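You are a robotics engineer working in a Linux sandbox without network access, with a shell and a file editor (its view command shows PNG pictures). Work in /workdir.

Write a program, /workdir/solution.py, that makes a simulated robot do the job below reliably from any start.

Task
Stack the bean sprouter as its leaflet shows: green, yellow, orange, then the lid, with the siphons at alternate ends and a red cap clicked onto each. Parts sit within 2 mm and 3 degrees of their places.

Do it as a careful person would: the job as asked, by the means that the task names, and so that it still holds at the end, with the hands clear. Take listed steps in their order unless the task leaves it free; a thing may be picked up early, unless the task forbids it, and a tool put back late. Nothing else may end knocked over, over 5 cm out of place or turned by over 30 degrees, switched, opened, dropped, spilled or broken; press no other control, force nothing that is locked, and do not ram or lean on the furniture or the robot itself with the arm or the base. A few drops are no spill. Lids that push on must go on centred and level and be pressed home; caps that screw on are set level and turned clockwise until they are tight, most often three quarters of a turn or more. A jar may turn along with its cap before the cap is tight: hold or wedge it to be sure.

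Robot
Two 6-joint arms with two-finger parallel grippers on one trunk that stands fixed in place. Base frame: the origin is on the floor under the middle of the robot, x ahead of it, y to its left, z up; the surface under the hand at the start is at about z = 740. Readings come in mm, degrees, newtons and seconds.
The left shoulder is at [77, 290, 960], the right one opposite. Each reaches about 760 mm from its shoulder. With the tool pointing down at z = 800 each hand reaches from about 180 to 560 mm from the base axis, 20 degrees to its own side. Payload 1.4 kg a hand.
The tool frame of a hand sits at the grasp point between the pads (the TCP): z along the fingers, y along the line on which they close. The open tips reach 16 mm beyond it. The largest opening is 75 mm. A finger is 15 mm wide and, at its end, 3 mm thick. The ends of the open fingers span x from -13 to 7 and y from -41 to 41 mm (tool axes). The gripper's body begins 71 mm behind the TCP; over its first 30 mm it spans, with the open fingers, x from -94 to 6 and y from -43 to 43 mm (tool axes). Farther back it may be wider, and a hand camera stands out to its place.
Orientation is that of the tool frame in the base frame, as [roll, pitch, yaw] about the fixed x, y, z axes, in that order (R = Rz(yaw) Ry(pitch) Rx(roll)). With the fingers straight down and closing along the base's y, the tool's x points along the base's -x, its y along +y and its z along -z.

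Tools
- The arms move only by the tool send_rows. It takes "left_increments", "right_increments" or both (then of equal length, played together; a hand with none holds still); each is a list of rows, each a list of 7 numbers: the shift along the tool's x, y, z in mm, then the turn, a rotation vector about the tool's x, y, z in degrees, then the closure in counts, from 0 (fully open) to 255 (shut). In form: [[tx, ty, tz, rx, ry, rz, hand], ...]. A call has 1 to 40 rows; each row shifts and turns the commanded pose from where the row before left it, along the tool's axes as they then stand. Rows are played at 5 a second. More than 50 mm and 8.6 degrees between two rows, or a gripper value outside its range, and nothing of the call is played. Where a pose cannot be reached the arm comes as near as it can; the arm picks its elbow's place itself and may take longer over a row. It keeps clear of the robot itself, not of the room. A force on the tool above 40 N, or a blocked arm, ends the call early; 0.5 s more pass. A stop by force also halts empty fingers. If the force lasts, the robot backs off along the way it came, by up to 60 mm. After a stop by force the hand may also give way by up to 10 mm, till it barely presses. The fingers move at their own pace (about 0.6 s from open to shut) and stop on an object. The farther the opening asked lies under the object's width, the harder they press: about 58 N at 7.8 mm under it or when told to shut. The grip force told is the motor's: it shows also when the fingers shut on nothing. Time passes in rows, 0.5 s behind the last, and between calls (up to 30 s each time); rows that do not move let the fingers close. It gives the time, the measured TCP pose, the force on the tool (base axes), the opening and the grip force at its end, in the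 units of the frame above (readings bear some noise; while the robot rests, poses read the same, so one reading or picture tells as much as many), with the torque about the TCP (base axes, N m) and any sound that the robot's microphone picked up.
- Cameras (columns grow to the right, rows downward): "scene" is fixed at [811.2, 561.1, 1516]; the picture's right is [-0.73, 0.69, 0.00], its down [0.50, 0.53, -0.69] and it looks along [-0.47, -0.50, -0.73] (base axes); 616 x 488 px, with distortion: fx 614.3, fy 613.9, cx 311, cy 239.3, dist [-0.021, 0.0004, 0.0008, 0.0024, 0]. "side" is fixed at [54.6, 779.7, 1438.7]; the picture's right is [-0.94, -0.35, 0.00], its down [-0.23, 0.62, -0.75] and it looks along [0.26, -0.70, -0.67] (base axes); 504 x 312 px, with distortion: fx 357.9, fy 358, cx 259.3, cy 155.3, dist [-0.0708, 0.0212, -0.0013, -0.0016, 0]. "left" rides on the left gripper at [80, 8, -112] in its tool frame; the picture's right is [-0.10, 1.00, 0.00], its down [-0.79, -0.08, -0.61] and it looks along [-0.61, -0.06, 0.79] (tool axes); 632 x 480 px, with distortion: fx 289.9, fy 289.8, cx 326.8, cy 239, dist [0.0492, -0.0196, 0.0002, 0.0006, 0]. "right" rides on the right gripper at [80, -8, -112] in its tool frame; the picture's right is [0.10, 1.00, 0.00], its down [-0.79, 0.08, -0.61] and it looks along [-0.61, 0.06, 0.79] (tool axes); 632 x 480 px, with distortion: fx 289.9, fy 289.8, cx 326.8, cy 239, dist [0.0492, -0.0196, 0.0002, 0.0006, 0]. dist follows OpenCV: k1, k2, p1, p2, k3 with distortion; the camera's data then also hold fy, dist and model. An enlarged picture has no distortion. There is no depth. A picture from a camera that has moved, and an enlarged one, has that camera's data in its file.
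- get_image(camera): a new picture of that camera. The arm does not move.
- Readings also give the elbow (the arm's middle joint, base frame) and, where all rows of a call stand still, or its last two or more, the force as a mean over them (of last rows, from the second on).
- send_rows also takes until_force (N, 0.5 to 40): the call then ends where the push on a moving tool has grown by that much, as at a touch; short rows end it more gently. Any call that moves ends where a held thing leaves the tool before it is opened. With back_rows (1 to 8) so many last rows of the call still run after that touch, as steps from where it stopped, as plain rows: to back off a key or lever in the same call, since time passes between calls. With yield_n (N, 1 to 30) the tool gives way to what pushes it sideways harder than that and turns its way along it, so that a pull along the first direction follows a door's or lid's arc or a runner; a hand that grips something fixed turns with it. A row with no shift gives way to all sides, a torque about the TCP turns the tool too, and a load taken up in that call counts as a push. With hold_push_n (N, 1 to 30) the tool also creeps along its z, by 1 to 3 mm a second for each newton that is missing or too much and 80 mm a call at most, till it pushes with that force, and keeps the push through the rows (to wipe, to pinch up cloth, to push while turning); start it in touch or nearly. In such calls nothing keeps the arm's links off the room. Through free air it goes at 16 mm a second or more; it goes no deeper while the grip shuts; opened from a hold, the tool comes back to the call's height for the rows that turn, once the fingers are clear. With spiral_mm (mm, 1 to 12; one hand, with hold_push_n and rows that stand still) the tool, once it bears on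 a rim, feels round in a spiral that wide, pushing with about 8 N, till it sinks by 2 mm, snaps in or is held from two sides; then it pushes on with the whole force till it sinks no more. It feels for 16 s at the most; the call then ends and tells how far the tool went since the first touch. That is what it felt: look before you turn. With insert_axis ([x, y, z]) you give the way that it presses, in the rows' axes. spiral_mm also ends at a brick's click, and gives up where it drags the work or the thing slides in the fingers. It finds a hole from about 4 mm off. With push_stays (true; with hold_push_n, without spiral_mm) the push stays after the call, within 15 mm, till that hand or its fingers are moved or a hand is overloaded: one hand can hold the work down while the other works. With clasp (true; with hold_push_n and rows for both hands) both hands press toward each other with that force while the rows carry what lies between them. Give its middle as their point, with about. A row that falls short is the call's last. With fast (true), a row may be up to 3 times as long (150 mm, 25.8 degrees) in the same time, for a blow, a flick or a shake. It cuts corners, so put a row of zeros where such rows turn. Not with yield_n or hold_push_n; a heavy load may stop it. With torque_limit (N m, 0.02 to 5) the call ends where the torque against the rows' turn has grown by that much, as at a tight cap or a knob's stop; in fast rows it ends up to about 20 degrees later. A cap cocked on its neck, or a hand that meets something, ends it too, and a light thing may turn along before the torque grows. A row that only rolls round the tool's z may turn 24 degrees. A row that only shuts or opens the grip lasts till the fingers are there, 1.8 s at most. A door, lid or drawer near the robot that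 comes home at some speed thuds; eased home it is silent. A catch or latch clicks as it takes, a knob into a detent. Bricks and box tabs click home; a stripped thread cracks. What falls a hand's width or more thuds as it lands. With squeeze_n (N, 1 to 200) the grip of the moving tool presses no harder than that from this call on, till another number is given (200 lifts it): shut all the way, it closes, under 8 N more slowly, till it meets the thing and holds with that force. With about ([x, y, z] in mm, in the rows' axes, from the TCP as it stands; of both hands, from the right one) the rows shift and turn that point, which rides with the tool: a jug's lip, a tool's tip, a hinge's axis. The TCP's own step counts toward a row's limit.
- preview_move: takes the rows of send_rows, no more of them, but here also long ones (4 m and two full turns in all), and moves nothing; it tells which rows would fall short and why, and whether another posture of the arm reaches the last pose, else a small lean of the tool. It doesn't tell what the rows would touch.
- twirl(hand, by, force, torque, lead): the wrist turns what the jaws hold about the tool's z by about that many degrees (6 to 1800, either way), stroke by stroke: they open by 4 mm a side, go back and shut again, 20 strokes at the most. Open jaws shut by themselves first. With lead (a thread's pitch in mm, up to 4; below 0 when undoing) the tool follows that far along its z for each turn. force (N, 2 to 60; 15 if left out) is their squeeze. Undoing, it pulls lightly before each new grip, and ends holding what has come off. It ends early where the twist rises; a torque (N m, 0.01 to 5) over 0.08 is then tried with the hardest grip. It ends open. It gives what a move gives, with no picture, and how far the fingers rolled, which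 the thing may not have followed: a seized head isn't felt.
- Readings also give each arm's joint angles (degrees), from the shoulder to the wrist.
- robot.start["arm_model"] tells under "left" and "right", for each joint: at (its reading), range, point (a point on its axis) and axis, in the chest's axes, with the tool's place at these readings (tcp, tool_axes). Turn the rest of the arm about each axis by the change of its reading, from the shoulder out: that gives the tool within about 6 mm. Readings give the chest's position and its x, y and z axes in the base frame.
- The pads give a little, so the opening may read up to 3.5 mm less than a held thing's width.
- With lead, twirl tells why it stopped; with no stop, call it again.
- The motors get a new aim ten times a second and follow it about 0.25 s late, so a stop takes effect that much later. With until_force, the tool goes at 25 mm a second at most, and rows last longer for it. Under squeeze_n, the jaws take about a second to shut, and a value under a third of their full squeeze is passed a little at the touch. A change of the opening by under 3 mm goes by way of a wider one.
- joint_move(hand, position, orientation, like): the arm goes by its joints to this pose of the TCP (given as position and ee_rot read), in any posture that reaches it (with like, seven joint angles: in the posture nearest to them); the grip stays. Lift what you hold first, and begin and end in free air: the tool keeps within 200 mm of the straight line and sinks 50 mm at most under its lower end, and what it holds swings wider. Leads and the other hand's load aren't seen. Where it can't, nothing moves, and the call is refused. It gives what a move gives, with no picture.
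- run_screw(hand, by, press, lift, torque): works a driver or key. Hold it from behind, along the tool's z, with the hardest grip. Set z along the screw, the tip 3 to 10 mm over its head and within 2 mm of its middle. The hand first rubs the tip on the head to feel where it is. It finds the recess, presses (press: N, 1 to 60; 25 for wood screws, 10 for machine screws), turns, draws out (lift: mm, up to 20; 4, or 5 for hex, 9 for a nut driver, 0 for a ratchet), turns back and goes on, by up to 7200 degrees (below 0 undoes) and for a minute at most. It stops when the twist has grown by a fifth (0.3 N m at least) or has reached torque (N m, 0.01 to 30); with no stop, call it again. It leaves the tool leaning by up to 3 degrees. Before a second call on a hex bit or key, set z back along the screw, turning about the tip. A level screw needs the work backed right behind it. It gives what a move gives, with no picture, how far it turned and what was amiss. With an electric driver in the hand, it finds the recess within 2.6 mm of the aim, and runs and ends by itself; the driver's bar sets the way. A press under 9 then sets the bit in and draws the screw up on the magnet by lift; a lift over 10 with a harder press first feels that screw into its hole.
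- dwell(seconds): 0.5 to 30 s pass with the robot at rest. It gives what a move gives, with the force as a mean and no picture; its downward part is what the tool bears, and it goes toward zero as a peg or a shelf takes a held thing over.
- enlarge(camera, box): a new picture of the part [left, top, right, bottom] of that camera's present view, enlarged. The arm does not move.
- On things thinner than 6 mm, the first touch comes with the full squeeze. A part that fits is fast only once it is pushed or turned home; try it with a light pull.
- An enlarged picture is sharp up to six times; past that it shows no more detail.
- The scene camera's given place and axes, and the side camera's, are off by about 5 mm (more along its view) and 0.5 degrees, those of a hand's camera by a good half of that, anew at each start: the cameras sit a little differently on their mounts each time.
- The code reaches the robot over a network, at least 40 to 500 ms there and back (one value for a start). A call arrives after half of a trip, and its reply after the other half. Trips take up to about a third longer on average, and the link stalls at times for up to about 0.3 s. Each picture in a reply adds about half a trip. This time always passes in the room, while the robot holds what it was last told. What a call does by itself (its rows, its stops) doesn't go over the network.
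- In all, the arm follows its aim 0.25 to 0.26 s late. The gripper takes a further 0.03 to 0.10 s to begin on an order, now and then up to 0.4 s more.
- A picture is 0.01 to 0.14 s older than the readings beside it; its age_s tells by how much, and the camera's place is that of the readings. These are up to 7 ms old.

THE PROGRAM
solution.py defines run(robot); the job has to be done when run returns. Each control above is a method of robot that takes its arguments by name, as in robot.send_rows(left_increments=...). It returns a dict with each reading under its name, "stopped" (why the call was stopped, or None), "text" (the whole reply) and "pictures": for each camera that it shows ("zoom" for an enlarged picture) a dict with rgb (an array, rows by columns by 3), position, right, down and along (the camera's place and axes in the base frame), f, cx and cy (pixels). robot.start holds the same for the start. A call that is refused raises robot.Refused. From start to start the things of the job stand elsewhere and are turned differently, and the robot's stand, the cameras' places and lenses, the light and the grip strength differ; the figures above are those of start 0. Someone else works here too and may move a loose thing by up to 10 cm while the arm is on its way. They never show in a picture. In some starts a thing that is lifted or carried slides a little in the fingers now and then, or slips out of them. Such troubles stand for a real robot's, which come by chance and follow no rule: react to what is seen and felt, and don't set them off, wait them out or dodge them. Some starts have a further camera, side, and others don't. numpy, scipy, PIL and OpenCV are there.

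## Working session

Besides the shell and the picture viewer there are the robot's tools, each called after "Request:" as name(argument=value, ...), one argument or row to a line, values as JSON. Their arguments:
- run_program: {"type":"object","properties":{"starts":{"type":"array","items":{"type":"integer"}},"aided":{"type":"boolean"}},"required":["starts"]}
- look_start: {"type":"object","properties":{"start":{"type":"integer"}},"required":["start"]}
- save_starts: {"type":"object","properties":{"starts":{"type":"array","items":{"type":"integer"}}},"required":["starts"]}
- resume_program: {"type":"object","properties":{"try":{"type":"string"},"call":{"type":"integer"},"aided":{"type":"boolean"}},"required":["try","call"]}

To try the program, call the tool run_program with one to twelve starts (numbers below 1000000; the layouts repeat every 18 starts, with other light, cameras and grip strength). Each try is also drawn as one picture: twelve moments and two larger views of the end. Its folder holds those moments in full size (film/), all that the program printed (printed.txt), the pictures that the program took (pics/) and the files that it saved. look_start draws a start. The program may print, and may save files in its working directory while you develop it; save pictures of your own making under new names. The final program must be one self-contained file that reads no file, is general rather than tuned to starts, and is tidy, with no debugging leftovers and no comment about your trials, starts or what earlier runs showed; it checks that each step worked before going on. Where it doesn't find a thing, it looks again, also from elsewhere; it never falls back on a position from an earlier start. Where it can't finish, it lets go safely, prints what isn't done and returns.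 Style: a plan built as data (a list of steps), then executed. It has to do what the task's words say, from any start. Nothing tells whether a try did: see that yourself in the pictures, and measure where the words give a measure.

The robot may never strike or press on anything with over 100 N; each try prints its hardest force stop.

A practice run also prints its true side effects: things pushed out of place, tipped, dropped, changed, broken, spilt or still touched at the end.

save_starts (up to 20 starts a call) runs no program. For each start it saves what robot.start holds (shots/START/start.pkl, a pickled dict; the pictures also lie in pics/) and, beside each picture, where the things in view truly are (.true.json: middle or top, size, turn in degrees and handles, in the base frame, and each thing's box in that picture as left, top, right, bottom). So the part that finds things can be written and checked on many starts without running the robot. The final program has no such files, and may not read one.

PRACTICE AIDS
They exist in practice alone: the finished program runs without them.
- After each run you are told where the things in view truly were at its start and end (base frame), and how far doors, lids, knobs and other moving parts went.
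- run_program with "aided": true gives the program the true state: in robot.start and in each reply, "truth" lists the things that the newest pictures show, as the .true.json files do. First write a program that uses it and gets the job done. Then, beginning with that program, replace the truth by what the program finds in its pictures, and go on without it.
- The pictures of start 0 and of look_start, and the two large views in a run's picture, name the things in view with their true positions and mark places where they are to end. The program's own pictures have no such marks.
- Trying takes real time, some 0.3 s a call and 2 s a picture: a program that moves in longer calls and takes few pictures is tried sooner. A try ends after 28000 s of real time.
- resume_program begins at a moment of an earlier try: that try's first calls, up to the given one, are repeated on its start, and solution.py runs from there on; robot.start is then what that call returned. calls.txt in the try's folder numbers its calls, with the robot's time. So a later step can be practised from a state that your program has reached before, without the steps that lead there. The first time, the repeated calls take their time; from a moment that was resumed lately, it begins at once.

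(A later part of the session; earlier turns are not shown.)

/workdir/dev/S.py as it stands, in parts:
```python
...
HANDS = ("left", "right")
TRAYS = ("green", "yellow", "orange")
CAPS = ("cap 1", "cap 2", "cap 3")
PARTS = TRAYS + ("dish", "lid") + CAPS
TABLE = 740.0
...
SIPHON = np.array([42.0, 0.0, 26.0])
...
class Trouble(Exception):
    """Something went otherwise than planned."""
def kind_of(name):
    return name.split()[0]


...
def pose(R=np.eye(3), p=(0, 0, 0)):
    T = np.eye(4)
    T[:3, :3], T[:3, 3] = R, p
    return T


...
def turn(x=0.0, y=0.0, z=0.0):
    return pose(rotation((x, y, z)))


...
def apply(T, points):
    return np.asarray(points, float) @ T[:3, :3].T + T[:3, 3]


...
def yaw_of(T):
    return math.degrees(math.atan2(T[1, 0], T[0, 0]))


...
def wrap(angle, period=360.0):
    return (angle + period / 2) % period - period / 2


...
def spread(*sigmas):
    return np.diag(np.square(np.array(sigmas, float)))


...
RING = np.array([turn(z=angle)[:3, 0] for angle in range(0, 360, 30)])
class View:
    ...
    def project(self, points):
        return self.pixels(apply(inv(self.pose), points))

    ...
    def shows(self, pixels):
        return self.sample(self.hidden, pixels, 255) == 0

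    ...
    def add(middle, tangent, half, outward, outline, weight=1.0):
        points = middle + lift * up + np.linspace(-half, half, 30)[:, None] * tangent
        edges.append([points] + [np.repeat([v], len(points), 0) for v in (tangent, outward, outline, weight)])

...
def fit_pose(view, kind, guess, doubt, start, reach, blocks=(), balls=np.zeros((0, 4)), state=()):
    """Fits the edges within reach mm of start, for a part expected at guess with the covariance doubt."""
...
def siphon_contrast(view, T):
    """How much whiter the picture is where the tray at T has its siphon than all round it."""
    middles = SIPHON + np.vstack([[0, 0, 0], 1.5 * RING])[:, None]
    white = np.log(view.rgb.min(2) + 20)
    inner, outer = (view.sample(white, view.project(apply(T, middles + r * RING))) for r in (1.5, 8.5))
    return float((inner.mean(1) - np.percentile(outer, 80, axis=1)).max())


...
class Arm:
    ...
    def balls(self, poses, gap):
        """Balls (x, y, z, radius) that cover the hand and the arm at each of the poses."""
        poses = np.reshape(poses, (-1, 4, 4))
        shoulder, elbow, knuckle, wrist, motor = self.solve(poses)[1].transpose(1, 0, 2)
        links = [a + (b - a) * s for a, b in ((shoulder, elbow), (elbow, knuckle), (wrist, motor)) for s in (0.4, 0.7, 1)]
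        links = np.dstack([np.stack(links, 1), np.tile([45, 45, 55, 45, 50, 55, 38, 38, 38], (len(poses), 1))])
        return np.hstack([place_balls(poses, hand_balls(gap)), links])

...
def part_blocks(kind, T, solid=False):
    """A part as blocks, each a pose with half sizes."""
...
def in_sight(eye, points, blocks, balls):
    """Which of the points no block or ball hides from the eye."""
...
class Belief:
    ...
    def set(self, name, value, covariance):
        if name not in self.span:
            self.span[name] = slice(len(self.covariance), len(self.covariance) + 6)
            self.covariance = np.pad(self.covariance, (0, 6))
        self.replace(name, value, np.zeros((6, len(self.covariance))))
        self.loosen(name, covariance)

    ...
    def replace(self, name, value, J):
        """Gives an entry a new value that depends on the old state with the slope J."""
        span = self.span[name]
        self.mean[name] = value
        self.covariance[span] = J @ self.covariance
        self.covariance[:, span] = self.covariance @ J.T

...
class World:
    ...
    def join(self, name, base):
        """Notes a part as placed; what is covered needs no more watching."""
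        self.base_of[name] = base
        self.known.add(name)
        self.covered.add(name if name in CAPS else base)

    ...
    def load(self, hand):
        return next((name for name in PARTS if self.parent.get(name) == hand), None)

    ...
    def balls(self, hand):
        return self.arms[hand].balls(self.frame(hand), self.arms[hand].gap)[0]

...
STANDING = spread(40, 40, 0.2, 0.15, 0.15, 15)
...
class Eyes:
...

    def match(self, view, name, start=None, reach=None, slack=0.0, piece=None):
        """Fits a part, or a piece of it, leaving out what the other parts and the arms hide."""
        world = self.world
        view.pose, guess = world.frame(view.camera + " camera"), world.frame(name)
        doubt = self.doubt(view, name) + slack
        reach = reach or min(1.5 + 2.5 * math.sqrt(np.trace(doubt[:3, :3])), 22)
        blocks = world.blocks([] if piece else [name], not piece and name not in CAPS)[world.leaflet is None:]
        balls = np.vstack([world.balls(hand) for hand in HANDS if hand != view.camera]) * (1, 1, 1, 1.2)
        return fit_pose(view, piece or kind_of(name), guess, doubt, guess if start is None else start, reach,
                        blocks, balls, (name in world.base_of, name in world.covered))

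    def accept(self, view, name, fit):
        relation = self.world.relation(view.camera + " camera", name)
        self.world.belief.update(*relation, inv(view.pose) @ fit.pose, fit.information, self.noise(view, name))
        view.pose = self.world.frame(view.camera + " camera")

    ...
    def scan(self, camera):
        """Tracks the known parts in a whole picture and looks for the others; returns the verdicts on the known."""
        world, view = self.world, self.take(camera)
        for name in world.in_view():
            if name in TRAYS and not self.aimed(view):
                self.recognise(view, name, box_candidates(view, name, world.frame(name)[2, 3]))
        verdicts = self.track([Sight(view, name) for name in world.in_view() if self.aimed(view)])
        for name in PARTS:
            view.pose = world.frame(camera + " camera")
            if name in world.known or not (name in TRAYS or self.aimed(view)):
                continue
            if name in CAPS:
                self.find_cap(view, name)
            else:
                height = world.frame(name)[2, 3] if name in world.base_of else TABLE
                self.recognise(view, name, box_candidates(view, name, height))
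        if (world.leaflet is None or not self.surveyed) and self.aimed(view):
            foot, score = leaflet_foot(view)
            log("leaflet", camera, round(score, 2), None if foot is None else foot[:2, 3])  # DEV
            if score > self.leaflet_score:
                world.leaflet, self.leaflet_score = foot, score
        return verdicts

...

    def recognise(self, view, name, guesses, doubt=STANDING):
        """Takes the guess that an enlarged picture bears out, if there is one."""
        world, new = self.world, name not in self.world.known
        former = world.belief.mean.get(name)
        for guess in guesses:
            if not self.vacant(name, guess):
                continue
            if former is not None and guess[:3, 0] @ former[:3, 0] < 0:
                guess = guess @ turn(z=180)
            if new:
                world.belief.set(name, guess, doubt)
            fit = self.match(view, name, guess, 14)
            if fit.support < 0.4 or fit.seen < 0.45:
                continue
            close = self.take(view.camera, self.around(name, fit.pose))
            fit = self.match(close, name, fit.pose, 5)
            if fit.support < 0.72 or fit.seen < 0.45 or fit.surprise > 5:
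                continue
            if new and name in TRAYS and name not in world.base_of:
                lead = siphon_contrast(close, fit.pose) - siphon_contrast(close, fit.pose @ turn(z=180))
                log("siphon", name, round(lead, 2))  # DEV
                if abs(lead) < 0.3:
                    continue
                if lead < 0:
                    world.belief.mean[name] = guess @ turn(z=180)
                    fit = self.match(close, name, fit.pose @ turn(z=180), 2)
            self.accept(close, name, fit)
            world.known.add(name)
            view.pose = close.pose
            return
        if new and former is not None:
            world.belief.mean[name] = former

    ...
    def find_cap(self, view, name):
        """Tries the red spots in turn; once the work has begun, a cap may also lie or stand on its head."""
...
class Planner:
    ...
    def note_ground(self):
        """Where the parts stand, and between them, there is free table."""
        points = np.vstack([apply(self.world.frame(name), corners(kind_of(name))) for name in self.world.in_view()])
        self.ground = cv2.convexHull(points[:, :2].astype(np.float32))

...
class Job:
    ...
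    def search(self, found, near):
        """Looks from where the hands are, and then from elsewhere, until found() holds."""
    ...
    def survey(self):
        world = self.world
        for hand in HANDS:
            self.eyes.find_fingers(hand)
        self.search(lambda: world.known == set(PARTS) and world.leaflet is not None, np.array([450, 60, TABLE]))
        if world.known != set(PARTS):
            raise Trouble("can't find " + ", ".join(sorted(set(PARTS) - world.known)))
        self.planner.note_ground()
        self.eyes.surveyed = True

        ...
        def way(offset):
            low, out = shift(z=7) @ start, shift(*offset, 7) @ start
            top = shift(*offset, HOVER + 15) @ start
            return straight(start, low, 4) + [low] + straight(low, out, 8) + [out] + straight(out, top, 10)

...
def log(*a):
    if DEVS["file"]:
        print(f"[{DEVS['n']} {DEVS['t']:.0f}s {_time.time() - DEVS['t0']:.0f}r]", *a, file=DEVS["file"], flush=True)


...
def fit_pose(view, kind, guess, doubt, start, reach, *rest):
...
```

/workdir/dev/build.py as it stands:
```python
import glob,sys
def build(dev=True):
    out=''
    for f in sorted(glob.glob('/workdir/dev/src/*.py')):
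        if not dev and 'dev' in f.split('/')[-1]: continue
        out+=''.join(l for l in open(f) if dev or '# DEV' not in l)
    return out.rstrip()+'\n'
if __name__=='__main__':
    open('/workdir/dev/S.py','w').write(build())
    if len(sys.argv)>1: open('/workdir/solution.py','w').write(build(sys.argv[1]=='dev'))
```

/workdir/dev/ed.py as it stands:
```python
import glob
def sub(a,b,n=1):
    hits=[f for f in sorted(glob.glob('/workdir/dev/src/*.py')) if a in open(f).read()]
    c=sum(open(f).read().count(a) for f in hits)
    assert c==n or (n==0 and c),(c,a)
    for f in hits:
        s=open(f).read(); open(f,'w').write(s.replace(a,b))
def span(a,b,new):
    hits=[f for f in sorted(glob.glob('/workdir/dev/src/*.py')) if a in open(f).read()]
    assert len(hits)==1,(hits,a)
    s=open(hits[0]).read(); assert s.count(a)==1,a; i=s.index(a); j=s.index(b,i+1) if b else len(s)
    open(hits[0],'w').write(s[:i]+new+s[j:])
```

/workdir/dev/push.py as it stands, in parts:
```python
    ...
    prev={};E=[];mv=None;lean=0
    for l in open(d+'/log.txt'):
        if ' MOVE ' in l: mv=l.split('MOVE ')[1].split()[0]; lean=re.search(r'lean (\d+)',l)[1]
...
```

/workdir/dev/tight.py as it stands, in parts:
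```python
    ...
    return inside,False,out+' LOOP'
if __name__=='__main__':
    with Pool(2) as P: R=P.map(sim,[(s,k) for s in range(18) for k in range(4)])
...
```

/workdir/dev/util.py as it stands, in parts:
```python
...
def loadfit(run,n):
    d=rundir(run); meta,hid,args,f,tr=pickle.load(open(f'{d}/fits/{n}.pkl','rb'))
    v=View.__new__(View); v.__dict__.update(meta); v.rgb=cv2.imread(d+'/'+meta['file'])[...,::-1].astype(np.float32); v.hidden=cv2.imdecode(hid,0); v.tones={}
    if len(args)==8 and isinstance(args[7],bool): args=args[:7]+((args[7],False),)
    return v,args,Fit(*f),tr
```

```bash
cd /workdir/dev; W=200 ./lg 33_47 0 200 | grep -E "siphon|MOVE|PRINT|missing"; W=150 ./lg 33_47 0 30 xx | grep -E "yellow"; echo; W=170 ./lg 33_50 0 122 xx | grep -E "dish" | sed -E 's/ d \[.*true/ T/' | awk '$6>0.45' | head -40
```

```text
4 siphon green 0.25
5 siphon yellow 0.51
6 siphon orange -0.06
13 siphon green -1.25
14 siphon orange 1.13
18 missing set()
21 MOVE green left cost 1.3 base dish grasp [-1.5 -53.5 37] lean 0 q [-18 48 83 48 90 -3] [14 44 81 55 90 -103] to [554.2 211.4 778] off [1.6 -2.1 1.2 -2.4 1.8 1.9]
75 MOVE cap 1 left cost 2.4 base green grasp [0 0.1 23.1] lean 10 q [29 44 100 37 100 -91] [7 54 65 58 80 100] to [540.8 172.1 790.4] off [0.4 -0.9 0.6 -3.3 2.2 -0.7]
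134 MOVE yellow left cost 5.7 base green grasp [-73.5 28.3 34.2] lean 40 q [34 71 45 30 67 -30] [16 25 112 3 83 -8] to [559.8 209.6 813.7] off [0.7 -1.4 1.9 -4.1 1.9 0.8]
4 fit#6 scene yellow sup 0.77 seen 1.00 sur 1.7 sc 0.8 d [25.6 10.4 -12 -0.6 0.6 -0.6] true [614 -81 762] -161 tilt 0 err [0.6 9.8 -12]
5 fit#7 scene yellow sup 0.95 seen 1.00 sur 1.5 sc 2.9 d [23.4 9.7 -10.7 -0.4 0.5 -0.5] true [614 -81 762] -161 tilt 0 err [-1.2 8.3 -10.7]
5 siphon yellow 0.51
12 fit#22 side yellow sup 0.85 seen 1.00 sur 1.5 sc 0.2 d [0.4 -16.5 -6.1 -0.1 -0.1 -0.4] true [614 -81 762] -161 tilt 0 err [4.7 -7.2 -6]
12 fit#25 side yellow sup 0.85 seen 1.00 sur 0.7 sc 0.2 d [-0.2 -2.3 -3.1 0.1 0 -0.4] true [614 -81 762] -161 tilt 0 err [2 -1.5 -3.1]
17 fit#45 right yellow sup 0.88 seen 0.89 sur 1.7 sc 0.5 d [-9.1 -12.8 -19.7 1.2 1.5 -2.7] true [614 -81 762] -161 tilt 0 err [1.9 -15 -19.8]
18 fit#46 right yellow sup 0.90 seen 0.89 sur 1.3 sc 2.8 d [-17.5 -10.4 -11.9 1.1 1.4 -2.7] true [614 -81 762] -161 tilt 0 err [-6.9 -15.5 -12]
18 fit#48 right yellow sup 0.69 seen 0.88 sur 1.5 sc 0.5 d [2.9 -1 -2.7 0.1 0.1 0] true [614 -81 762] -161 tilt 0 err [8 -0.9 -2.8]
18 fit#54 right yellow sup 0.83 seen 0.88 sur 1.5 sc 0.5 d [4 -0.7 -3.6 0.2 0 0] true [614 -81 762] -161 tilt 0 err [9.1 -0.7 -3.6]
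18 fit#55 right yellow sup 0.88 seen 0.88 sur 1.2 sc 0.5 d [4.6 -0.8 -4.2 0.4 0.2 0] true [614 -81 762] -161 tilt 0 err [9.8 -0.7 -4.2]
18 loosened right offsets right yellow
18 fit#57 right yellow sup 0.85 seen 0.88 sur 1.2 sc 0.5 d [2.6 -0.9 -2.3 0.1 0 0] true [614 -81 762] -161 tilt 0 err [8 -1.5 -2.4]
20 fit#70 right yellow sup 0.83 seen 0.88 sur 1.1 sc 0.5 d [2.1 -0.8 -1.9 0 0.1 0] true [614 -81 762] -161 tilt 0 err [7.5 -1.6 -1.9]
20 fit#76 right yellow sup 0.86 seen 0.88 sur 1.2 sc 0.5 d [3.5 -0.9 -2.8 0.1 0 -0.1] true [614 -81 762] -161 tilt 0 err [8.9 -1.4 -2.8]
20 fit#77 right yellow sup 0.86 seen 0.88 sur 1 sc 0.5 d [4 -1.1 -3.3 0.2 0.1 -0.1] true [614 -81 762] -161 tilt 0 err [9.5 -1.4 -3.3]
21 fit#81 scene yellow sup 0.77 seen 1.00 sur 1 sc 0.8 d [2.1 0.9 -1.2 0 0.1 0] true [614 -81 762] -161 tilt 0 err [7 0 -1.2]
21 fit#86 scene yellow sup 0.75 seen 1.00 sur 0.7 sc 0.8 d [1.4 0.4 -0.9 -0.2 0.1 0.1] true [614 -81 762] -161 tilt 0 err [6.8 -0.5 -1]

4 fit#6 scene dish sup 0.95 seen 0.42 sur 0.3 sc 0.6 T [443 119 763] -87 tilt 0 err [2.3 -1.6 -1.8]
4 fit#7 scene dish sup 0.73 seen 0.30 sur 0.3 sc 0.6 T [443 119 763] -87 tilt 0 err [0.2 42.3 -1.6]
35 fit#153 left dish sup 0.49 seen 0.47 sur 0.4 sc 0.5 T [443 119 763] -87 tilt 0 err [241.7 -410.4 -0.3]
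36 fit#154 left dish sup 0.48 seen 0.46 sur 0.3 sc 2.7 T [443 119 763] -87 tilt 0 err [242 -411.7 -0.2]
45 fit#191 scene dish sup 1.00 seen 0.20 sur 0.4 sc 0.6 T [443 119 763] -87 tilt 0 err [-1.6 4.4 1.8]
48 fit#213 right dish sup 0.47 seen 0.44 sur 0.1 sc 1.5 T [443 119 763] -87 tilt 0 err [-108.4 -222 0.1]
57 fit#247 scene dish sup 0.72 seen 0.42 sur 0.3 sc 0.6 T [443 119 763] -87 tilt 0 err [-87.7 -214.4 -0.6]
58 fit#260 side dish sup 0.57 seen 0.51 sur 0.3 sc 0.3 T [443 119 763] -87 tilt 0 err [-60.9 -202.4 -0.6]
60 fit#272 right dish sup 0.51 seen 0.35 sur 0.2 sc 1.1 T [443 119 763] -87 tilt 0 err [245.5 -408.4 -0.3]
64 fit#293 side dish sup 0.57 seen 0.52 sur 0.3 sc 0.3 T [443 119 763] -87 tilt 0 err [-59.3 -202 -0.7]
69 fit#306 scene dish sup 0.70 seen 0.37 sur 0.2 sc 0.6 T [443 119 763] -87 tilt 0 err [-86.7 -214.6 0.1]
75 fit#342 scene dish sup 0.71 seen 0.38 sur 0.2 sc 0.6 T [443 119 763] -87 tilt 0 err [-86.6 -213.3 0.1]
80 fit#380 scene dish sup 0.47 seen 0.70 sur 2.2 sc 0.6 T [443 119 763] -87 tilt 0 err [-87.4 -211.3 -10.3]
81 fit#381 scene dish sup 0.46 seen 0.70 sur 0.9 sc 2.2 T [443 119 763] -87 tilt 0 err [-86.5 -212.7 -3.6]
87 fit#406 scene dish sup 0.47 seen 0.70 sur 0.9 sc 0.5 T [443 119 763] -87 tilt 0 err [-148.1 307.3 3.5]
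94 fit#440 scene dish sup 0.52 seen 1.00 sur 4.6 sc 0.6 T [443 119 763] -87 tilt 0 err [-87.9 -207.9 -23.6]
95 fit#442 scene dish sup 0.46 seen 0.69 sur 0.8 sc 0.5 T [443 119 763] -87 tilt 0 err [-149.3 306.8 3.5]
102 fit#478 scene dish sup 0.51 seen 1.00 sur 4.7 sc 0.6 T [443 119 763] -87 tilt 0 err [-87.6 -208 -23.6]
110 fit#514 scene dish sup 0.50 seen 0.93 sur 4.6 sc 0.6 T [443 119 763] -87 tilt 0 err [-88 -208.3 -22.9]
115 fit#532 right dish sup 0.50 seen 0.36 sur 0.4 sc 0.7 T [443 119 763] -87 tilt 0 err [245.3 -407.2 -0.4]
118 fit#541 scene dish sup 0.48 seen 0.91 sur 4.5 sc 0.6 T [443 119 763] -87 tilt 0 err [-87.9 -208.2 -22.7]
122 PRINT Giving up: can't find dish
122 PRINT Not done: green onto dish
```

```bash
cd /workdir/dev; W=170 ./lg 33_50 0 30 xx | grep -E "lid|missing" | sed -E 's/ d \[.*true/ T/' | head -20; cat sf.py; python3 sf.py 33_47:7 33_50:6,8,9
```

```text
4 fit#8 scene lid sup 0.77 seen 0.47 sur 0.3 sc 0.6 T [356 -91 756] -85 tilt 0 err [95.7 221.2 2]
5 fit#9 scene lid sup 0.77 seen 0.47 sur 0.2 sc 2.4 T [356 -91 756] -85 tilt 0 err [95.9 222 0]
11 fit#17 side lid sup 0.32 seen 1.00 sur 4 sc 0.3 T [356 -91 756] -85 tilt 0 err [86.7 214 -13]
11 fit#18 side lid sup 0.47 seen 1.00 sur 2.8 sc 0.4 T [356 -91 756] -85 tilt 0 err [96.7 208.1 10.9]
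16 fit#35 left lid sup 0.14 seen 0.96 sur 4.4 sc 0.7 T [356 -91 756] -85 tilt 0 err [93 217.8 -1.2]
16 fit#42 left lid sup 0.59 seen 0.85 sur 2 sc 0.6 T [356 -91 756] -85 tilt 0 err [107.3 212.5 5.5]
16 fit#43 left lid sup 0.61 seen 0.82 sur 3.6 sc 0.7 T [356 -91 756] -85 tilt 0 err [100.2 211.6 12.4]
18 fit#51 right lid sup 0.02 seen 0.85 sur 1.9 sc 0.7 T [356 -91 756] -85 tilt 0 err [95.9 226.2 -0.3]
18 fit#59 right lid sup 0.02 seen 0.85 sur 2 sc 0.7 T [356 -91 756] -85 tilt 0 err [97.2 228.9 -0.4]
18 fit#61 right lid sup 0.58 seen 0.84 sur 1.6 sc 0.7 T [356 -91 756] -85 tilt 0 err [102.7 237.5 9.5]
18 fit#62 right lid sup 0.56 seen 0.80 sur 4 sc 0.7 T [356 -91 756] -85 tilt 0 err [99 225.7 19.8]
18 missing {'dish'}
21 fit#68 scene lid sup 0.43 seen 0.17 sur 0.2 sc 0.6 T [356 -91 756] -85 tilt 0 err [96.1 228.4 0.8]
22 fit#72 side lid sup 0.00 seen 0.77 sur 0.6 sc 0.4 T [356 -91 756] -85 tilt 0 err [96.3 228.8 -0.4]
22 fit#76 side lid sup 0.63 seen 0.74 sur 2 sc 0.4 T [356 -91 756] -85 tilt 0 err [93.8 217.6 3.6]
24 fit#82 left lid sup 0.38 seen 0.61 sur 1.1 sc 1.3 T [356 -91 756] -85 tilt 0 err [97 229.2 0.2]
24 fit#87 left lid sup 0.60 seen 0.62 sur 0.8 sc 1.3 T [356 -91 756] -85 tilt 0 err [95.7 224.5 1.3]
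24 fit#88 left lid sup 0.60 seen 0.62 sur 0.6 sc 1.3 T [356 -91 756] -85 tilt 0 err [95.8 224 1]
25 missing {'dish'}
26 fit#96 scene lid sup 0.43 seen 0.17 sur 0.2 sc 0.6 T [356 -91 756] -85 tilt 0 err [94.5 228.3 0.7]
from util import *
ims=[]
for a in sys.argv[1:]:
    r,ns=a.split(':')
    for n in ns.split(','):
        v,args,f0,tr=loadfit(r,n); f=fit_pose(v,*args); im=draw(v)
        cv2.putText(im,f'{r}:{n} {v.camera} {args[0]} {f.support:.2f} {f.seen:.2f} {f.surprise:.1f}',(5,22),0,.7,(255,255,0),2); ims.append(im)
mont(ims,3 if len(ims)>4 else 2,sc=.75 if len(ims)>4 else 1)
```

View /workdir/pics/a.png

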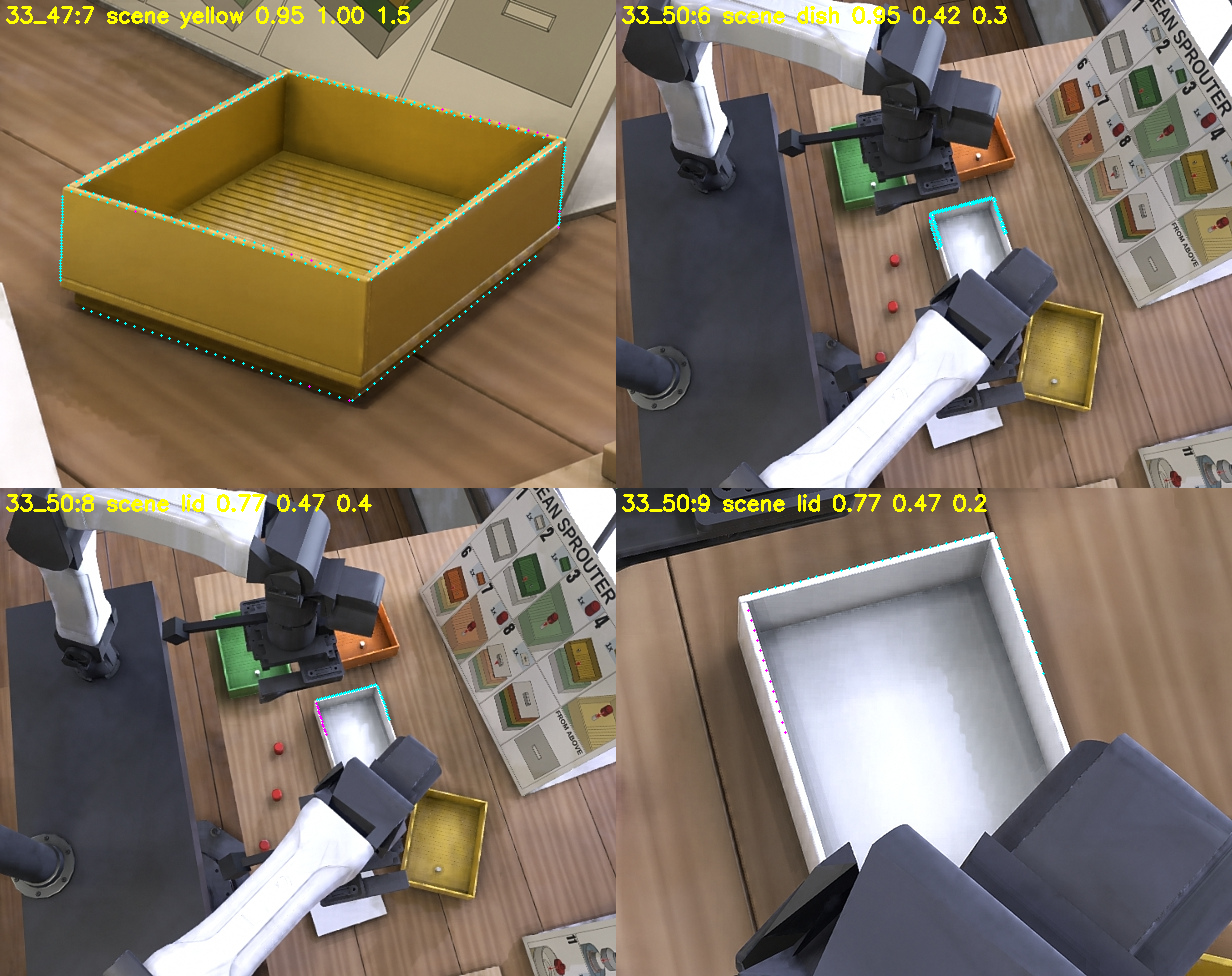

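```bash
cd /workdir/dev; cat > sip.py <<'EOF'
from util import *
import re,os
from multiprocessing import Pool
def one(d):
    run=d.split('/')[-1].replace('start','').lstrip('0'); out=[]; moved=False; seen=set(); done=set()
    for l in open(d+'/log.txt'):
        if '] sits' in l: done.add(l.split('sits ')[1].split()[0])
        m=re.search(r'^\[(\d+) .*fit#(\d+) (\w+) (green|yellow|orange) sup (\S+) seen (\S+) sur \S+ sc (\S+) .*true \[[^]]*\] (\S+) tilt',l)
        if not m or float(m[5])<0.72 or float(m[6])<0.45 or float(m[7])<(1.5 if m[3] in HANDS else 1.1) or (m[1],m[3],m[4]) in seen or m[4] in done: continue
        seen.add((m[1],m[3],m[4]))
        try: v,args,f,tr=loadfit(run,m[2])
        except Exception: continue
        T=f.pose
        if abs(wrap(yaw_of(T)-float(m[8])))>90: T=T@turn(z=180)
        row=[]
        for P in (T,T@turn(z=180)):
            pts=apply(P,SIPHON+4*RING); bl=list(args[5])+part_blocks(m[4],P)
            vis=(in_sight(v.pose[:3,3],pts,bl,args[6])&v.shows(v.project(pts)[None])[0]).mean()
            g=fit_pose(v,'siphon',P,spread(1,1,1,.1,.1,.1),P,3,bl,args[6])
            row+=[siphon_contrast(v,P),vis,g.support,g.seen]
        out.append((run+':'+m[2],m[3],m[4],int(m[1]),*row))
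    return out
if __name__=='__main__':
    ds=[d for d in sorted(glob.glob('/workdir/runs/0[23]*')) if os.path.exists(d+'/fits/1.pkl') and int(d.split('/')[-1][:3])>=26]
    with Pool(2) as P: R=sum(P.map(one,ds),[])
    pickle.dump(R,open('/tmp/sip.pkl','wb')); print(len(ds),len(R))
EOF
time python3 sip.py; python3 - <<'EOF'
import pickle,numpy as np
np.set_printoptions(precision=2,suppress=True)
R=pickle.load(open('/tmp/sip.pkl','rb')); A=np.array([r[4:] for r in R]); q=[1,5,10,25,50,75,90,99,100]
for c in ('green','yellow','orange'):
    k=np.array([r[2]==c for r in R]); v=k&(A[:,1]>.9); w=k&(A[:,5]>.9)
    print(c,k.sum(),v.sum(),'true con',np.percentile(A[v,0],q),'sup',np.percentile(A[v,2],q)); print('   false con',np.percentile(A[w,4],q),'sup',np.percentile(A[w,6],q))
for r in sorted(R,key=lambda r:-r[8])[:10]: print(r[:4],np.array(r[4:]))
for r in sorted(R,key=lambda r:-r[10]*(r[9]>.9))[:6]: print(r[:4],np.array(r[4:]))
EOF
```

```text
62 4625
green 1529 1205 true con [0.58 0.69 0.78 0.91 1.01 1.12 1.25 1.6  1.82] sup [0.31 0.42 0.5  0.63 0.73 0.82 0.9  1.   1.  ]
   false con [-0.34 -0.18 -0.12 -0.07 -0.03  0.    0.02  0.06  0.14] sup [0.02 0.1  0.12 0.16 0.21 0.3  0.38 0.52 0.7 ]
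yellow 1629 1380 true con [0.57 0.69 0.8  0.96 1.11 1.28 1.47 1.85 2.2 ] sup [0.29 0.38 0.45 0.59 0.69 0.79 0.88 1.   1.  ]
   false con [-0.42 -0.22 -0.14 -0.07 -0.03  0.    0.03  0.11  0.22] sup [0.   0.1  0.12 0.16 0.22 0.31 0.38 0.48 0.69]
orange 1467 1212 true con [-0.02  0.62  0.81  1.07  1.26  1.41  1.57  2.1   2.15] sup [0.03 0.38 0.52 0.65 0.73 0.85 0.94 1.   1.  ]
   false con [-0.43 -0.26 -0.17 -0.08 -0.03  0.01  0.03  0.1   0.28] sup [0.   0.1  0.13 0.18 0.26 0.34 0.42 0.59 0.75]
('29_38:305', 'right', 'yellow', 174) [0.8  0.   0.   0.   0.58 0.   0.   0.  ]
('33_45:284', 'right', 'yellow', 160) [1.66 0.25 1.   0.1  0.54 0.58 0.   0.  ]
('28_27:613', 'right', 'orange', 344) [-0.03  0.    0.    0.    0.5   0.42  0.    0.  ]
('30_1010:696', 'right', 'orange', 394) [0.97 0.42 1.   0.2  0.5  0.   0.   0.  ]
('28_32:770', 'right', 'orange', 376) [-0.3   0.    0.    0.08  0.5   0.42  0.    0.  ]
('28_27:651', 'right', 'orange', 362) [-0.02  0.    0.    0.    0.48  0.42  1.    0.09]
('30_1010:179', 'right', 'green', 76) [0.56 0.25 1.   0.14 0.48 0.25 0.   0.  ]
('30_1022:743', 'right', 'orange', 406) [1.52 1.   0.66 1.   0.48 0.42 0.   0.  ]
('30_1014:139', 'right', 'green', 60) [0.31 0.25 1.   0.18 0.47 0.25 1.   0.08]
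('28_32:763', 'right', 'orange', 371) [-0.51  0.    0.    0.    0.45  0.08  0.    0.  ]
('29_39:460', 'side', 'orange', 307) [ 1.47  1.    0.9   1.   -0.16  1.    0.75  0.32]
('29_39:426', 'side', 'orange', 288) [ 1.57  1.    0.94  1.   -0.05  1.    0.74  0.34]
('29_39:472', 'side', 'orange', 312) [ 1.49  1.    0.92  1.   -0.22  1.    0.74  0.34]
('29_44:116', 'side', 'green', 44) [ 0.01  0.    0.    0.   -0.08  1.    0.7   0.5 ]
('27_3:476', 'side', 'yellow', 196) [ 1.37  0.    0.    0.   -0.02  1.    0.69  0.39]
('31_2000:757', 'right', 'orange', 464) [ 1.43  1.    0.98  0.43 -0.26  1.    0.66  0.38]
real	2m59.964s
user	5m43.656s
sys	0m7.336s
```

```bash
cd /workdir/dev; python3 - <<'EOF'
import re,glob,numpy as np
np.set_printoptions(precision=2,suppress=True)
F=[];G=[]
for d in sorted(glob.glob('/workdir/runs/0[23]*')):
    if int(d.split('/')[-1][:3])<25: continue
    for l in open(d+'/log.txt'):
        m=re.search(r'^\[(\d+) .*fit#(\d+) (\w+) (green|yellow|orange|dish|lid) sup (\S+) seen (\S+) sur (\S+) sc (\S+) .*err \[([^]]*)\]',l)
        if not m: continue
        e=np.linalg.norm([float(x) for x in m[9].split()]); r=(d[14:].replace('start',''),m[2],m[3],m[4],float(m[5]),float(m[6]),float(m[7]),float(m[8]),round(e),int(m[1]))
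        (F if e>45 else G).append(r)
for r in sorted([r for r in F if r[4]>.58 and r[5]>.3],key=lambda r:-r[4]*r[5])[:30]: print(*r)
for k in ('dish','lid','green','yellow','orange'):
    A=np.array([r[4:6] for r in G if r[3]==k and r[7]>1.2 and r[9]<30 and r[5]>.45]); print(k,len(A),np.percentile(A,[5,10,25,50],axis=0).T)
EOF
```

```text
033_50 467 right lid 0.89 0.72 1.3 0.6 232 99
033_50 463 right lid 0.88 0.72 2.7 0.6 239 99
033_50 428 left lid 0.64 0.97 0.9 0.8 232 91
033_50 429 left lid 0.64 0.97 0.9 0.8 231 91
031_3006 1322 left lid 0.61 1.0 2.8 0.7 232 635
031_3006 1344 left lid 0.61 1.0 2.7 0.7 232 646
033_50 502 left lid 0.61 1.0 2.4 0.8 223 107
031_3006 1361 left lid 0.59 1.0 2.8 0.7 231 654
033_50 211 right lid 0.66 0.89 3.3 0.9 228 48
033_50 363 left lid 0.77 0.75 1.3 0.7 232 77
033_50 364 left lid 0.77 0.75 1.2 0.7 232 77
033_50 368 left lid 0.78 0.74 0.8 0.7 231 77
025_17 8 scene dish 0.59 0.9 2.8 0.5 218 5
033_48 10 scene lid 0.62 0.83 0.1 0.6 363 6
033_48 11 scene lid 0.59 0.85 0.1 2.1 364 7
033_50 42 left lid 0.59 0.85 2.0 0.6 238 16
033_50 43 left lid 0.61 0.82 3.6 0.7 234 16
032_4001 137 left green 0.61 0.81 1.5 2.2 52 56
033_50 132 side lid 0.83 0.58 1.5 0.3 237 34
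033_50 136 side lid 0.83 0.58 0.2 0.3 237 34
033_50 76 side lid 0.63 0.74 2.0 0.4 237 22
033_50 105 side lid 0.63 0.74 1.9 0.4 236 27
033_50 148 left lid 0.73 0.62 0.6 1.4 208 35
033_50 146 left lid 0.73 0.61 3.1 1.4 210 35
032_4001 9 scene lid 0.62 0.71 0.6 0.5 368 5
032_4001 10 scene lid 0.61 0.71 0.5 2.5 372 6
033_50 145 left lid 0.72 0.59 4.3 1.4 213 35
033_50 287 side lid 0.72 0.59 3.3 0.3 230 64
033_50 291 side lid 0.72 0.59 0.2 0.3 230 64
033_50 310 side lid 0.72 0.57 0.2 0.3 230 70
dish 67 [[0.82 0.86 0.92 0.95]
 [0.52 0.65 0.95 1.  ]]
lid 68 [[0.75 0.81 0.94 0.99]
 [0.53 0.54 0.74 0.88]]
green 355 [[0.68 0.72 0.79 0.86]
 [0.65 0.7  0.77 0.89]]
yellow 189 [[0.83 0.86 0.91 0.96]
 [0.52 0.6  0.73 0.94]]
orange 116 [[0.68 0.73 0.79 0.91]
 [0.65 0.74 1.   1.  ]]
```

```bash
cd /workdir/dev; python3 - <<'EOF'
from ed import *
span('''            if fit.support < 0.72 or fit.seen < 0.45 or fit.surprise > 5:''','''            self.accept(close, name, fit)
            world.known.add(name)
            view.pose''','''            if fit.support < (0.72 if name in TRAYS else 0.77) or fit.seen < 0.45 or fit.surprise > 5:
                continue
            if new and name in TRAYS and name not in world.base_of:
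                ends = [end for end in (pose(), turn(z=180)) if self.shows_siphon(close, name, fit.pose @ end)]
                log("siphon", name, len(ends))  # DEV
                if len(ends) != 1:
                    continue
                world.belief.mean[name] = guess @ ends[0]
                fit = self.match(close, name, fit.pose @ ends[0], 2)
''')
sub('''    def recognise(self, view, name, guesses, doubt=STANDING):''','''    def shows_siphon(self, view, name, T):
        """Whether the siphon of a tray at T would be in plain sight, and the picture has it there."""
        spots, blocks = apply(T, SIPHON + 4 * RING), self.world.blocks([name])[1:] + part_blocks(name, T)
        clear = in_sight(view.pose[:3, 3], spots, blocks, self.arms_before(view)) & view.shows(view.project(spots))
        return clear.all() and siphon_contrast(view, T) > 0.48

    def recognise(self, view, name, guesses, doubt=STANDING):''')
sub('''        balls = np.vstack([world.balls(hand) for hand in HANDS if hand != view.camera]) * (1, 1, 1, 1.2)
        return fit_pose(view, piece or kind_of(name), guess, doubt, guess if start is None else start, reach,
                        blocks, balls, (name in world.base_of, name in world.covered))
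''','''        return fit_pose(view, piece or kind_of(name), guess, doubt, guess if start is None else start, reach,
                        blocks, self.arms_before(view), (name in world.base_of, name in world.covered))
''')
sub('''    def match(self, view, name, start=None''','''    def arms_before(self, view):
        """Balls that amply cover the arms which may be in a camera's way."""
        return np.vstack([self.world.balls(hand) for hand in HANDS if hand != view.camera]) * (1, 1, 1, 1.2)

    def match(self, view, name, start=None''')
sub('''            if name in CAPS:
                self.find_cap(view, name)
            else:
''','''            if name in CAPS:
                self.find_cap(view, name)
            elif name != "lid" or "dish" in world.known:  # The dish's rim would pass for the lid.
''')
span('''        self.search(lambda: world.known == set(PARTS) and world.leaflet''','''        self.planner.note_ground()''','''        for trusted in (PARTS, TRAYS):
            if world.known != set(PARTS):
                world.known &= set(trusted)
                self.search(lambda: world.known == set(PARTS) and world.leaflet is not None, np.array([450, 60, TABLE]))
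        if world.known != set(PARTS):
            raise Trouble("can't find " + ", ".join(sorted(set(PARTS) - world.known)))
''')
EOF
python3 build.py dev; for s in 45 46 48 49 51 52 53 54 55 56; do W=300 ./lg 33_$s | grep "stack " | tail -1 | sed -E 's/ e\[[^]]*\]//g'; done; W=170 ./sm 33_45 33_49 33_53 | grep -v "^$" | cut -c1-170
```

```text
574 stack green [-0.2 -0.1] t[0 0] yellow [-0.2 0.2] t[0 0] orange [-0.1 0.2] t[0 0] lid [0 -0.1] t[0 0]
461 stack green [0.6 -0.9] t[0 1] yellow [0.4 -0.8] t[0 1] orange [0.5 -0.5] t[0 1] lid [0.1 -0.3] t[0 1]
487 stack green [-0.1 0.1] t[-1 0] yellow [-0.2 -0.1] t[0 0] orange [0 0.3] t[-1 0] lid [-0.1 -0.5] t[-1 0]
542 stack green [-0.7 0.5] t[0 0] yellow [-0.2 0.4] t[0 0] orange [0.4 0.4] t[1 0] lid [0.3 0.2] t[0 0]
531 stack green [0.3 -0.1] t[0 0] yellow [0.8 -0.4] t[1 0] orange [1.2 -0.2] t[1 0] lid [0.8 -0.5] t[0 0]
493 stack green [0.5 0.6] t[0 1] yellow [0.3 0.9] t[0 1] orange [0.3 1] t[0 1] lid [0.1 1] t[0 1]
622 stack green [-0.4 -0.5] t[0 0] yellow [-0.2 -0.2] t[0 0] orange [0.3 0.1] t[1 1] lid [0.8 -0.1] t[1 0]
471 stack green [0.1 0.6] t[1 1] yellow [0.2 -0.1] t[1 0] orange [-0.3 0.5] t[0 1] lid [0.3 0.8] t[1 1]
515 stack green [0 0.2] t[0 1] yellow [0.7 -0.3] t[1 0] orange [1 0.4] t[2 1] lid [0.6 0.5] t[1 1]
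539 stack green [0.3 -0.1] t[1 0] yellow [-0.2 0.3] t[0 0] orange [-0.4 0.3] t[0 0] lid [-0.6 0.4] t[0 0]
== 33_45
19 MOVE green left cost 0.6 lean 0 (0.1 0.6) E[0 0.4 2] S[0.4 0.1 0.1] S[0.4 0 0] 
66 MOVE cap 2 left cost 1.3 lean 0 (0.2 0.2) E[-0.5 0.1 7.7] S[0.3 0 0.1] S[0.3 0 0] 
122 MOVE yellow left cost 1 lean 10 (-0.9 0.6) (-0.6 0.1) E[-0.4 0.4 1.9] S[0.8 0.3 0.1] S[0.7 0 0.1] 
186 MOVE cap 1 left cost 1.7 lean 0 (0 0.5) E[-0.9 0.3 8.5] S[0.5 0.1 0.2] S[0.5 0 0.1] 
249 MOVE orange left cost 1.3 lean 0 (0.4 0.2) E[0.5 -0.1 1.2] S[0.3 0.3 0.2] S[0.1 0 0.2] 
303 MOVE cap 3 left cost 2.2 lean 10 
316 PRINT cap onto orange: cap 3 not seen where expected 321 cap rests [(1 -60 [1 0 0.12 0.97]) (90 16 [0.4 0 0.4 0.79]) (90 9 [0.32 0 0.41 0.78]) (179 123 [0.59 0 0.23 0
323 MOVE cap 3 left cost 1.5 lean 0 
346 PRINT cap onto orange: cap 3 has left the fingers 351 cap rests [(90 -113 [0.94 1.08 0 1.28]) (90 -113 [0.9 1.06 0 1.28]) (90 68 [0.79 0.67 0 0.78]) (90 68 [0.78 0.67
353 MOVE cap 3 left cost 14.6 lean 110 387 cap rests [(90 -119 [0.87 0.42 0.9 0]) (90 -119 [0.86 0.42 0.9 0]) (90 61 [0.79 0.3 0.52 0]) (90 61 [0.8 0.3 0.5 0])] true [293
389 MOVE cap 3 left cost 2.8 lean 62 425 cap rests [(0 -129 [0.85 0.44 0.39 0.82]) (180 -116 [0.45 0.26 0.24 0.49]) (90 113 [0.49 0.4 0.22 0.28]) (90 113 [0.48 0.4 0.19 0
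427 MOVE cap 3 left cost 1.3 lean 0 467 reconsidered 0.87 (0.1 -0.2) E[1.1 -0.9 6.8] S[0.5 0.1 0.4] S[0.5 0 0.3] 
482 MOVE lid left cost 1.1 lean 10 
497 PRINT lid onto orange: lid has left the fingers 
501 MOVE lid left cost 2.3 lean 10 
518 PRINT lid onto orange: lid has left the fingers 
522 MOVE lid left cost 3.5 lean 10 (-0.1 0.9) (0.2 0.2) E[0 -0.1 2.8] S[0.3 0.6 0.4] S[0.3 0 0.1] 
== 33_49
19 MOVE green left cost 0.6 lean 0 (-0.9 -1.2) (0.1 0.2) E[0.1 0 1.5] S[0.2 0.8 0.3] S[0 0 0] 
70 MOVE cap 1 left cost 2 lean 0 (-0.5 -0.2) E[0.4 -0.6 7.8] S[0.9 0.2 0.1] S[0.7 0 0] 
130 MOVE yellow left cost 2.2 lean 20 (0.1 -0.2) E[-0.3 -0.3 2.6] S[0.5 0.2 0.2] S[0.5 0 0.1] 
182 MOVE cap 2 left cost 1.4 lean 0 
206 PRINT cap onto yellow: cap 2 has left the fingers 211 cap rests [(0 66 [0.99 0.99 0.82 0.95]) (180 -95 [0.59 0.59 0.55 0.54])] true [298 241 750] -117 tilt 0 err [7.8
213 MOVE cap 2 left cost 1.9 lean 10 (-1.1 0.3) (-0.6 1.1) (0.6 0.2) E[0.5 -0.1 8.7] S[0.4 0.3 0.2] S[0.3 0 0] 
290 MOVE orange left cost 1.1 lean 10 332 reconsidered 0.02 (0.1 0.4) E[-0.4 0.4 1] S[0.2 0.1 0.6] S[0.2 0 0.5] 
350 MOVE cap 3 left cost 2.6 lean 0 395 reconsidered 0.79 (-0.3 -2.5) 404 reconsidered -0.02 (0.1 0.7) E[0.8 0.4 6.7] 412 reconsidered 0.17 S[0.3 0.7 0.4] S[4.3 0 0.4] 
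419 MOVE orange left cost 0.9 lean 10 (-1 0.2) (-0.6 0) E[0 -0.5 0.8] S[1.1 0.4 0.5] S[0.7 0 0] 
478 MOVE lid left cost 1.5 lean 10 (-0.6 -1) (-0.7 -0.7) (0.2 -0.2) E[0.4 -0.3 1.8] S[0.6 0.3 0.1] S[0.3 0 0.1] 
== 33_53
19 MOVE green left cost 0.7 lean 0 (0.6 -0.4) E[0.2 -0.8 1.4] S[0.4 0.4 0.2] S[0.3 0 0.1] 
65 MOVE cap 1 right cost 1.8 lean 0 (-1.2 3.1) (-0.3 0) E[0 -0.5 7.3] S[0.7 0.1 0.3] S[0.5 0.1 0.1] 
138 MOVE yellow right cost 0.9 lean 0 (-1.2 0) (0.2 -0.1) E[0 0 1.6] S[0.4 0.3 0.1] S[0 0 0] 
197 MOVE cap 3 right cost 3.7 lean 20 (0.1 0.5) E[-0.4 0.8 7.9] S[0.6 0.2 0.1] S[0.6 0 0] 
261 MOVE orange left cost 1.1 lean 10 (0 0.1) E[-0.2 0.2 3] S[0.2 0.5 0.3] S[0.2 0 0.4] 
315 MOVE cap 2 right cost 5 lean 20 (0.9 0.9) (1 0.9) (-0.1 0) E[-0.9 0.2 7.3] S[0.5 0 0.4] S[0.7 0 0.1] 
397 MOVE orange right cost 0.8 lean 0 (0 0.5) E[0.1 0.3 1.9] S[0.6 0.1 0.4] S[0.4 0 0.1] 
443 MOVE lid right cost 1.2 lean 10 472 reconsidered 0.01 (-0.1 -0.4) E[-0.4 -1.4 2.5] (0.9 0.5) (-0.1 0.7) E[-0.7 -0.4 4.4] E[-0.6 -1 1.3] (1.6 1.1) (0.6 -0.2) (0.3 1) E
561 MOVE lid left cost 1.7 lean 20 (0 0.3) E[-0.1 -0.8 1.4] (-0.4 1) E[-0.1 0.1 -0.1] 618 reconsidered 0.02 S[0.6 0.6 0.3] S[0.5 0 0.2] 
```

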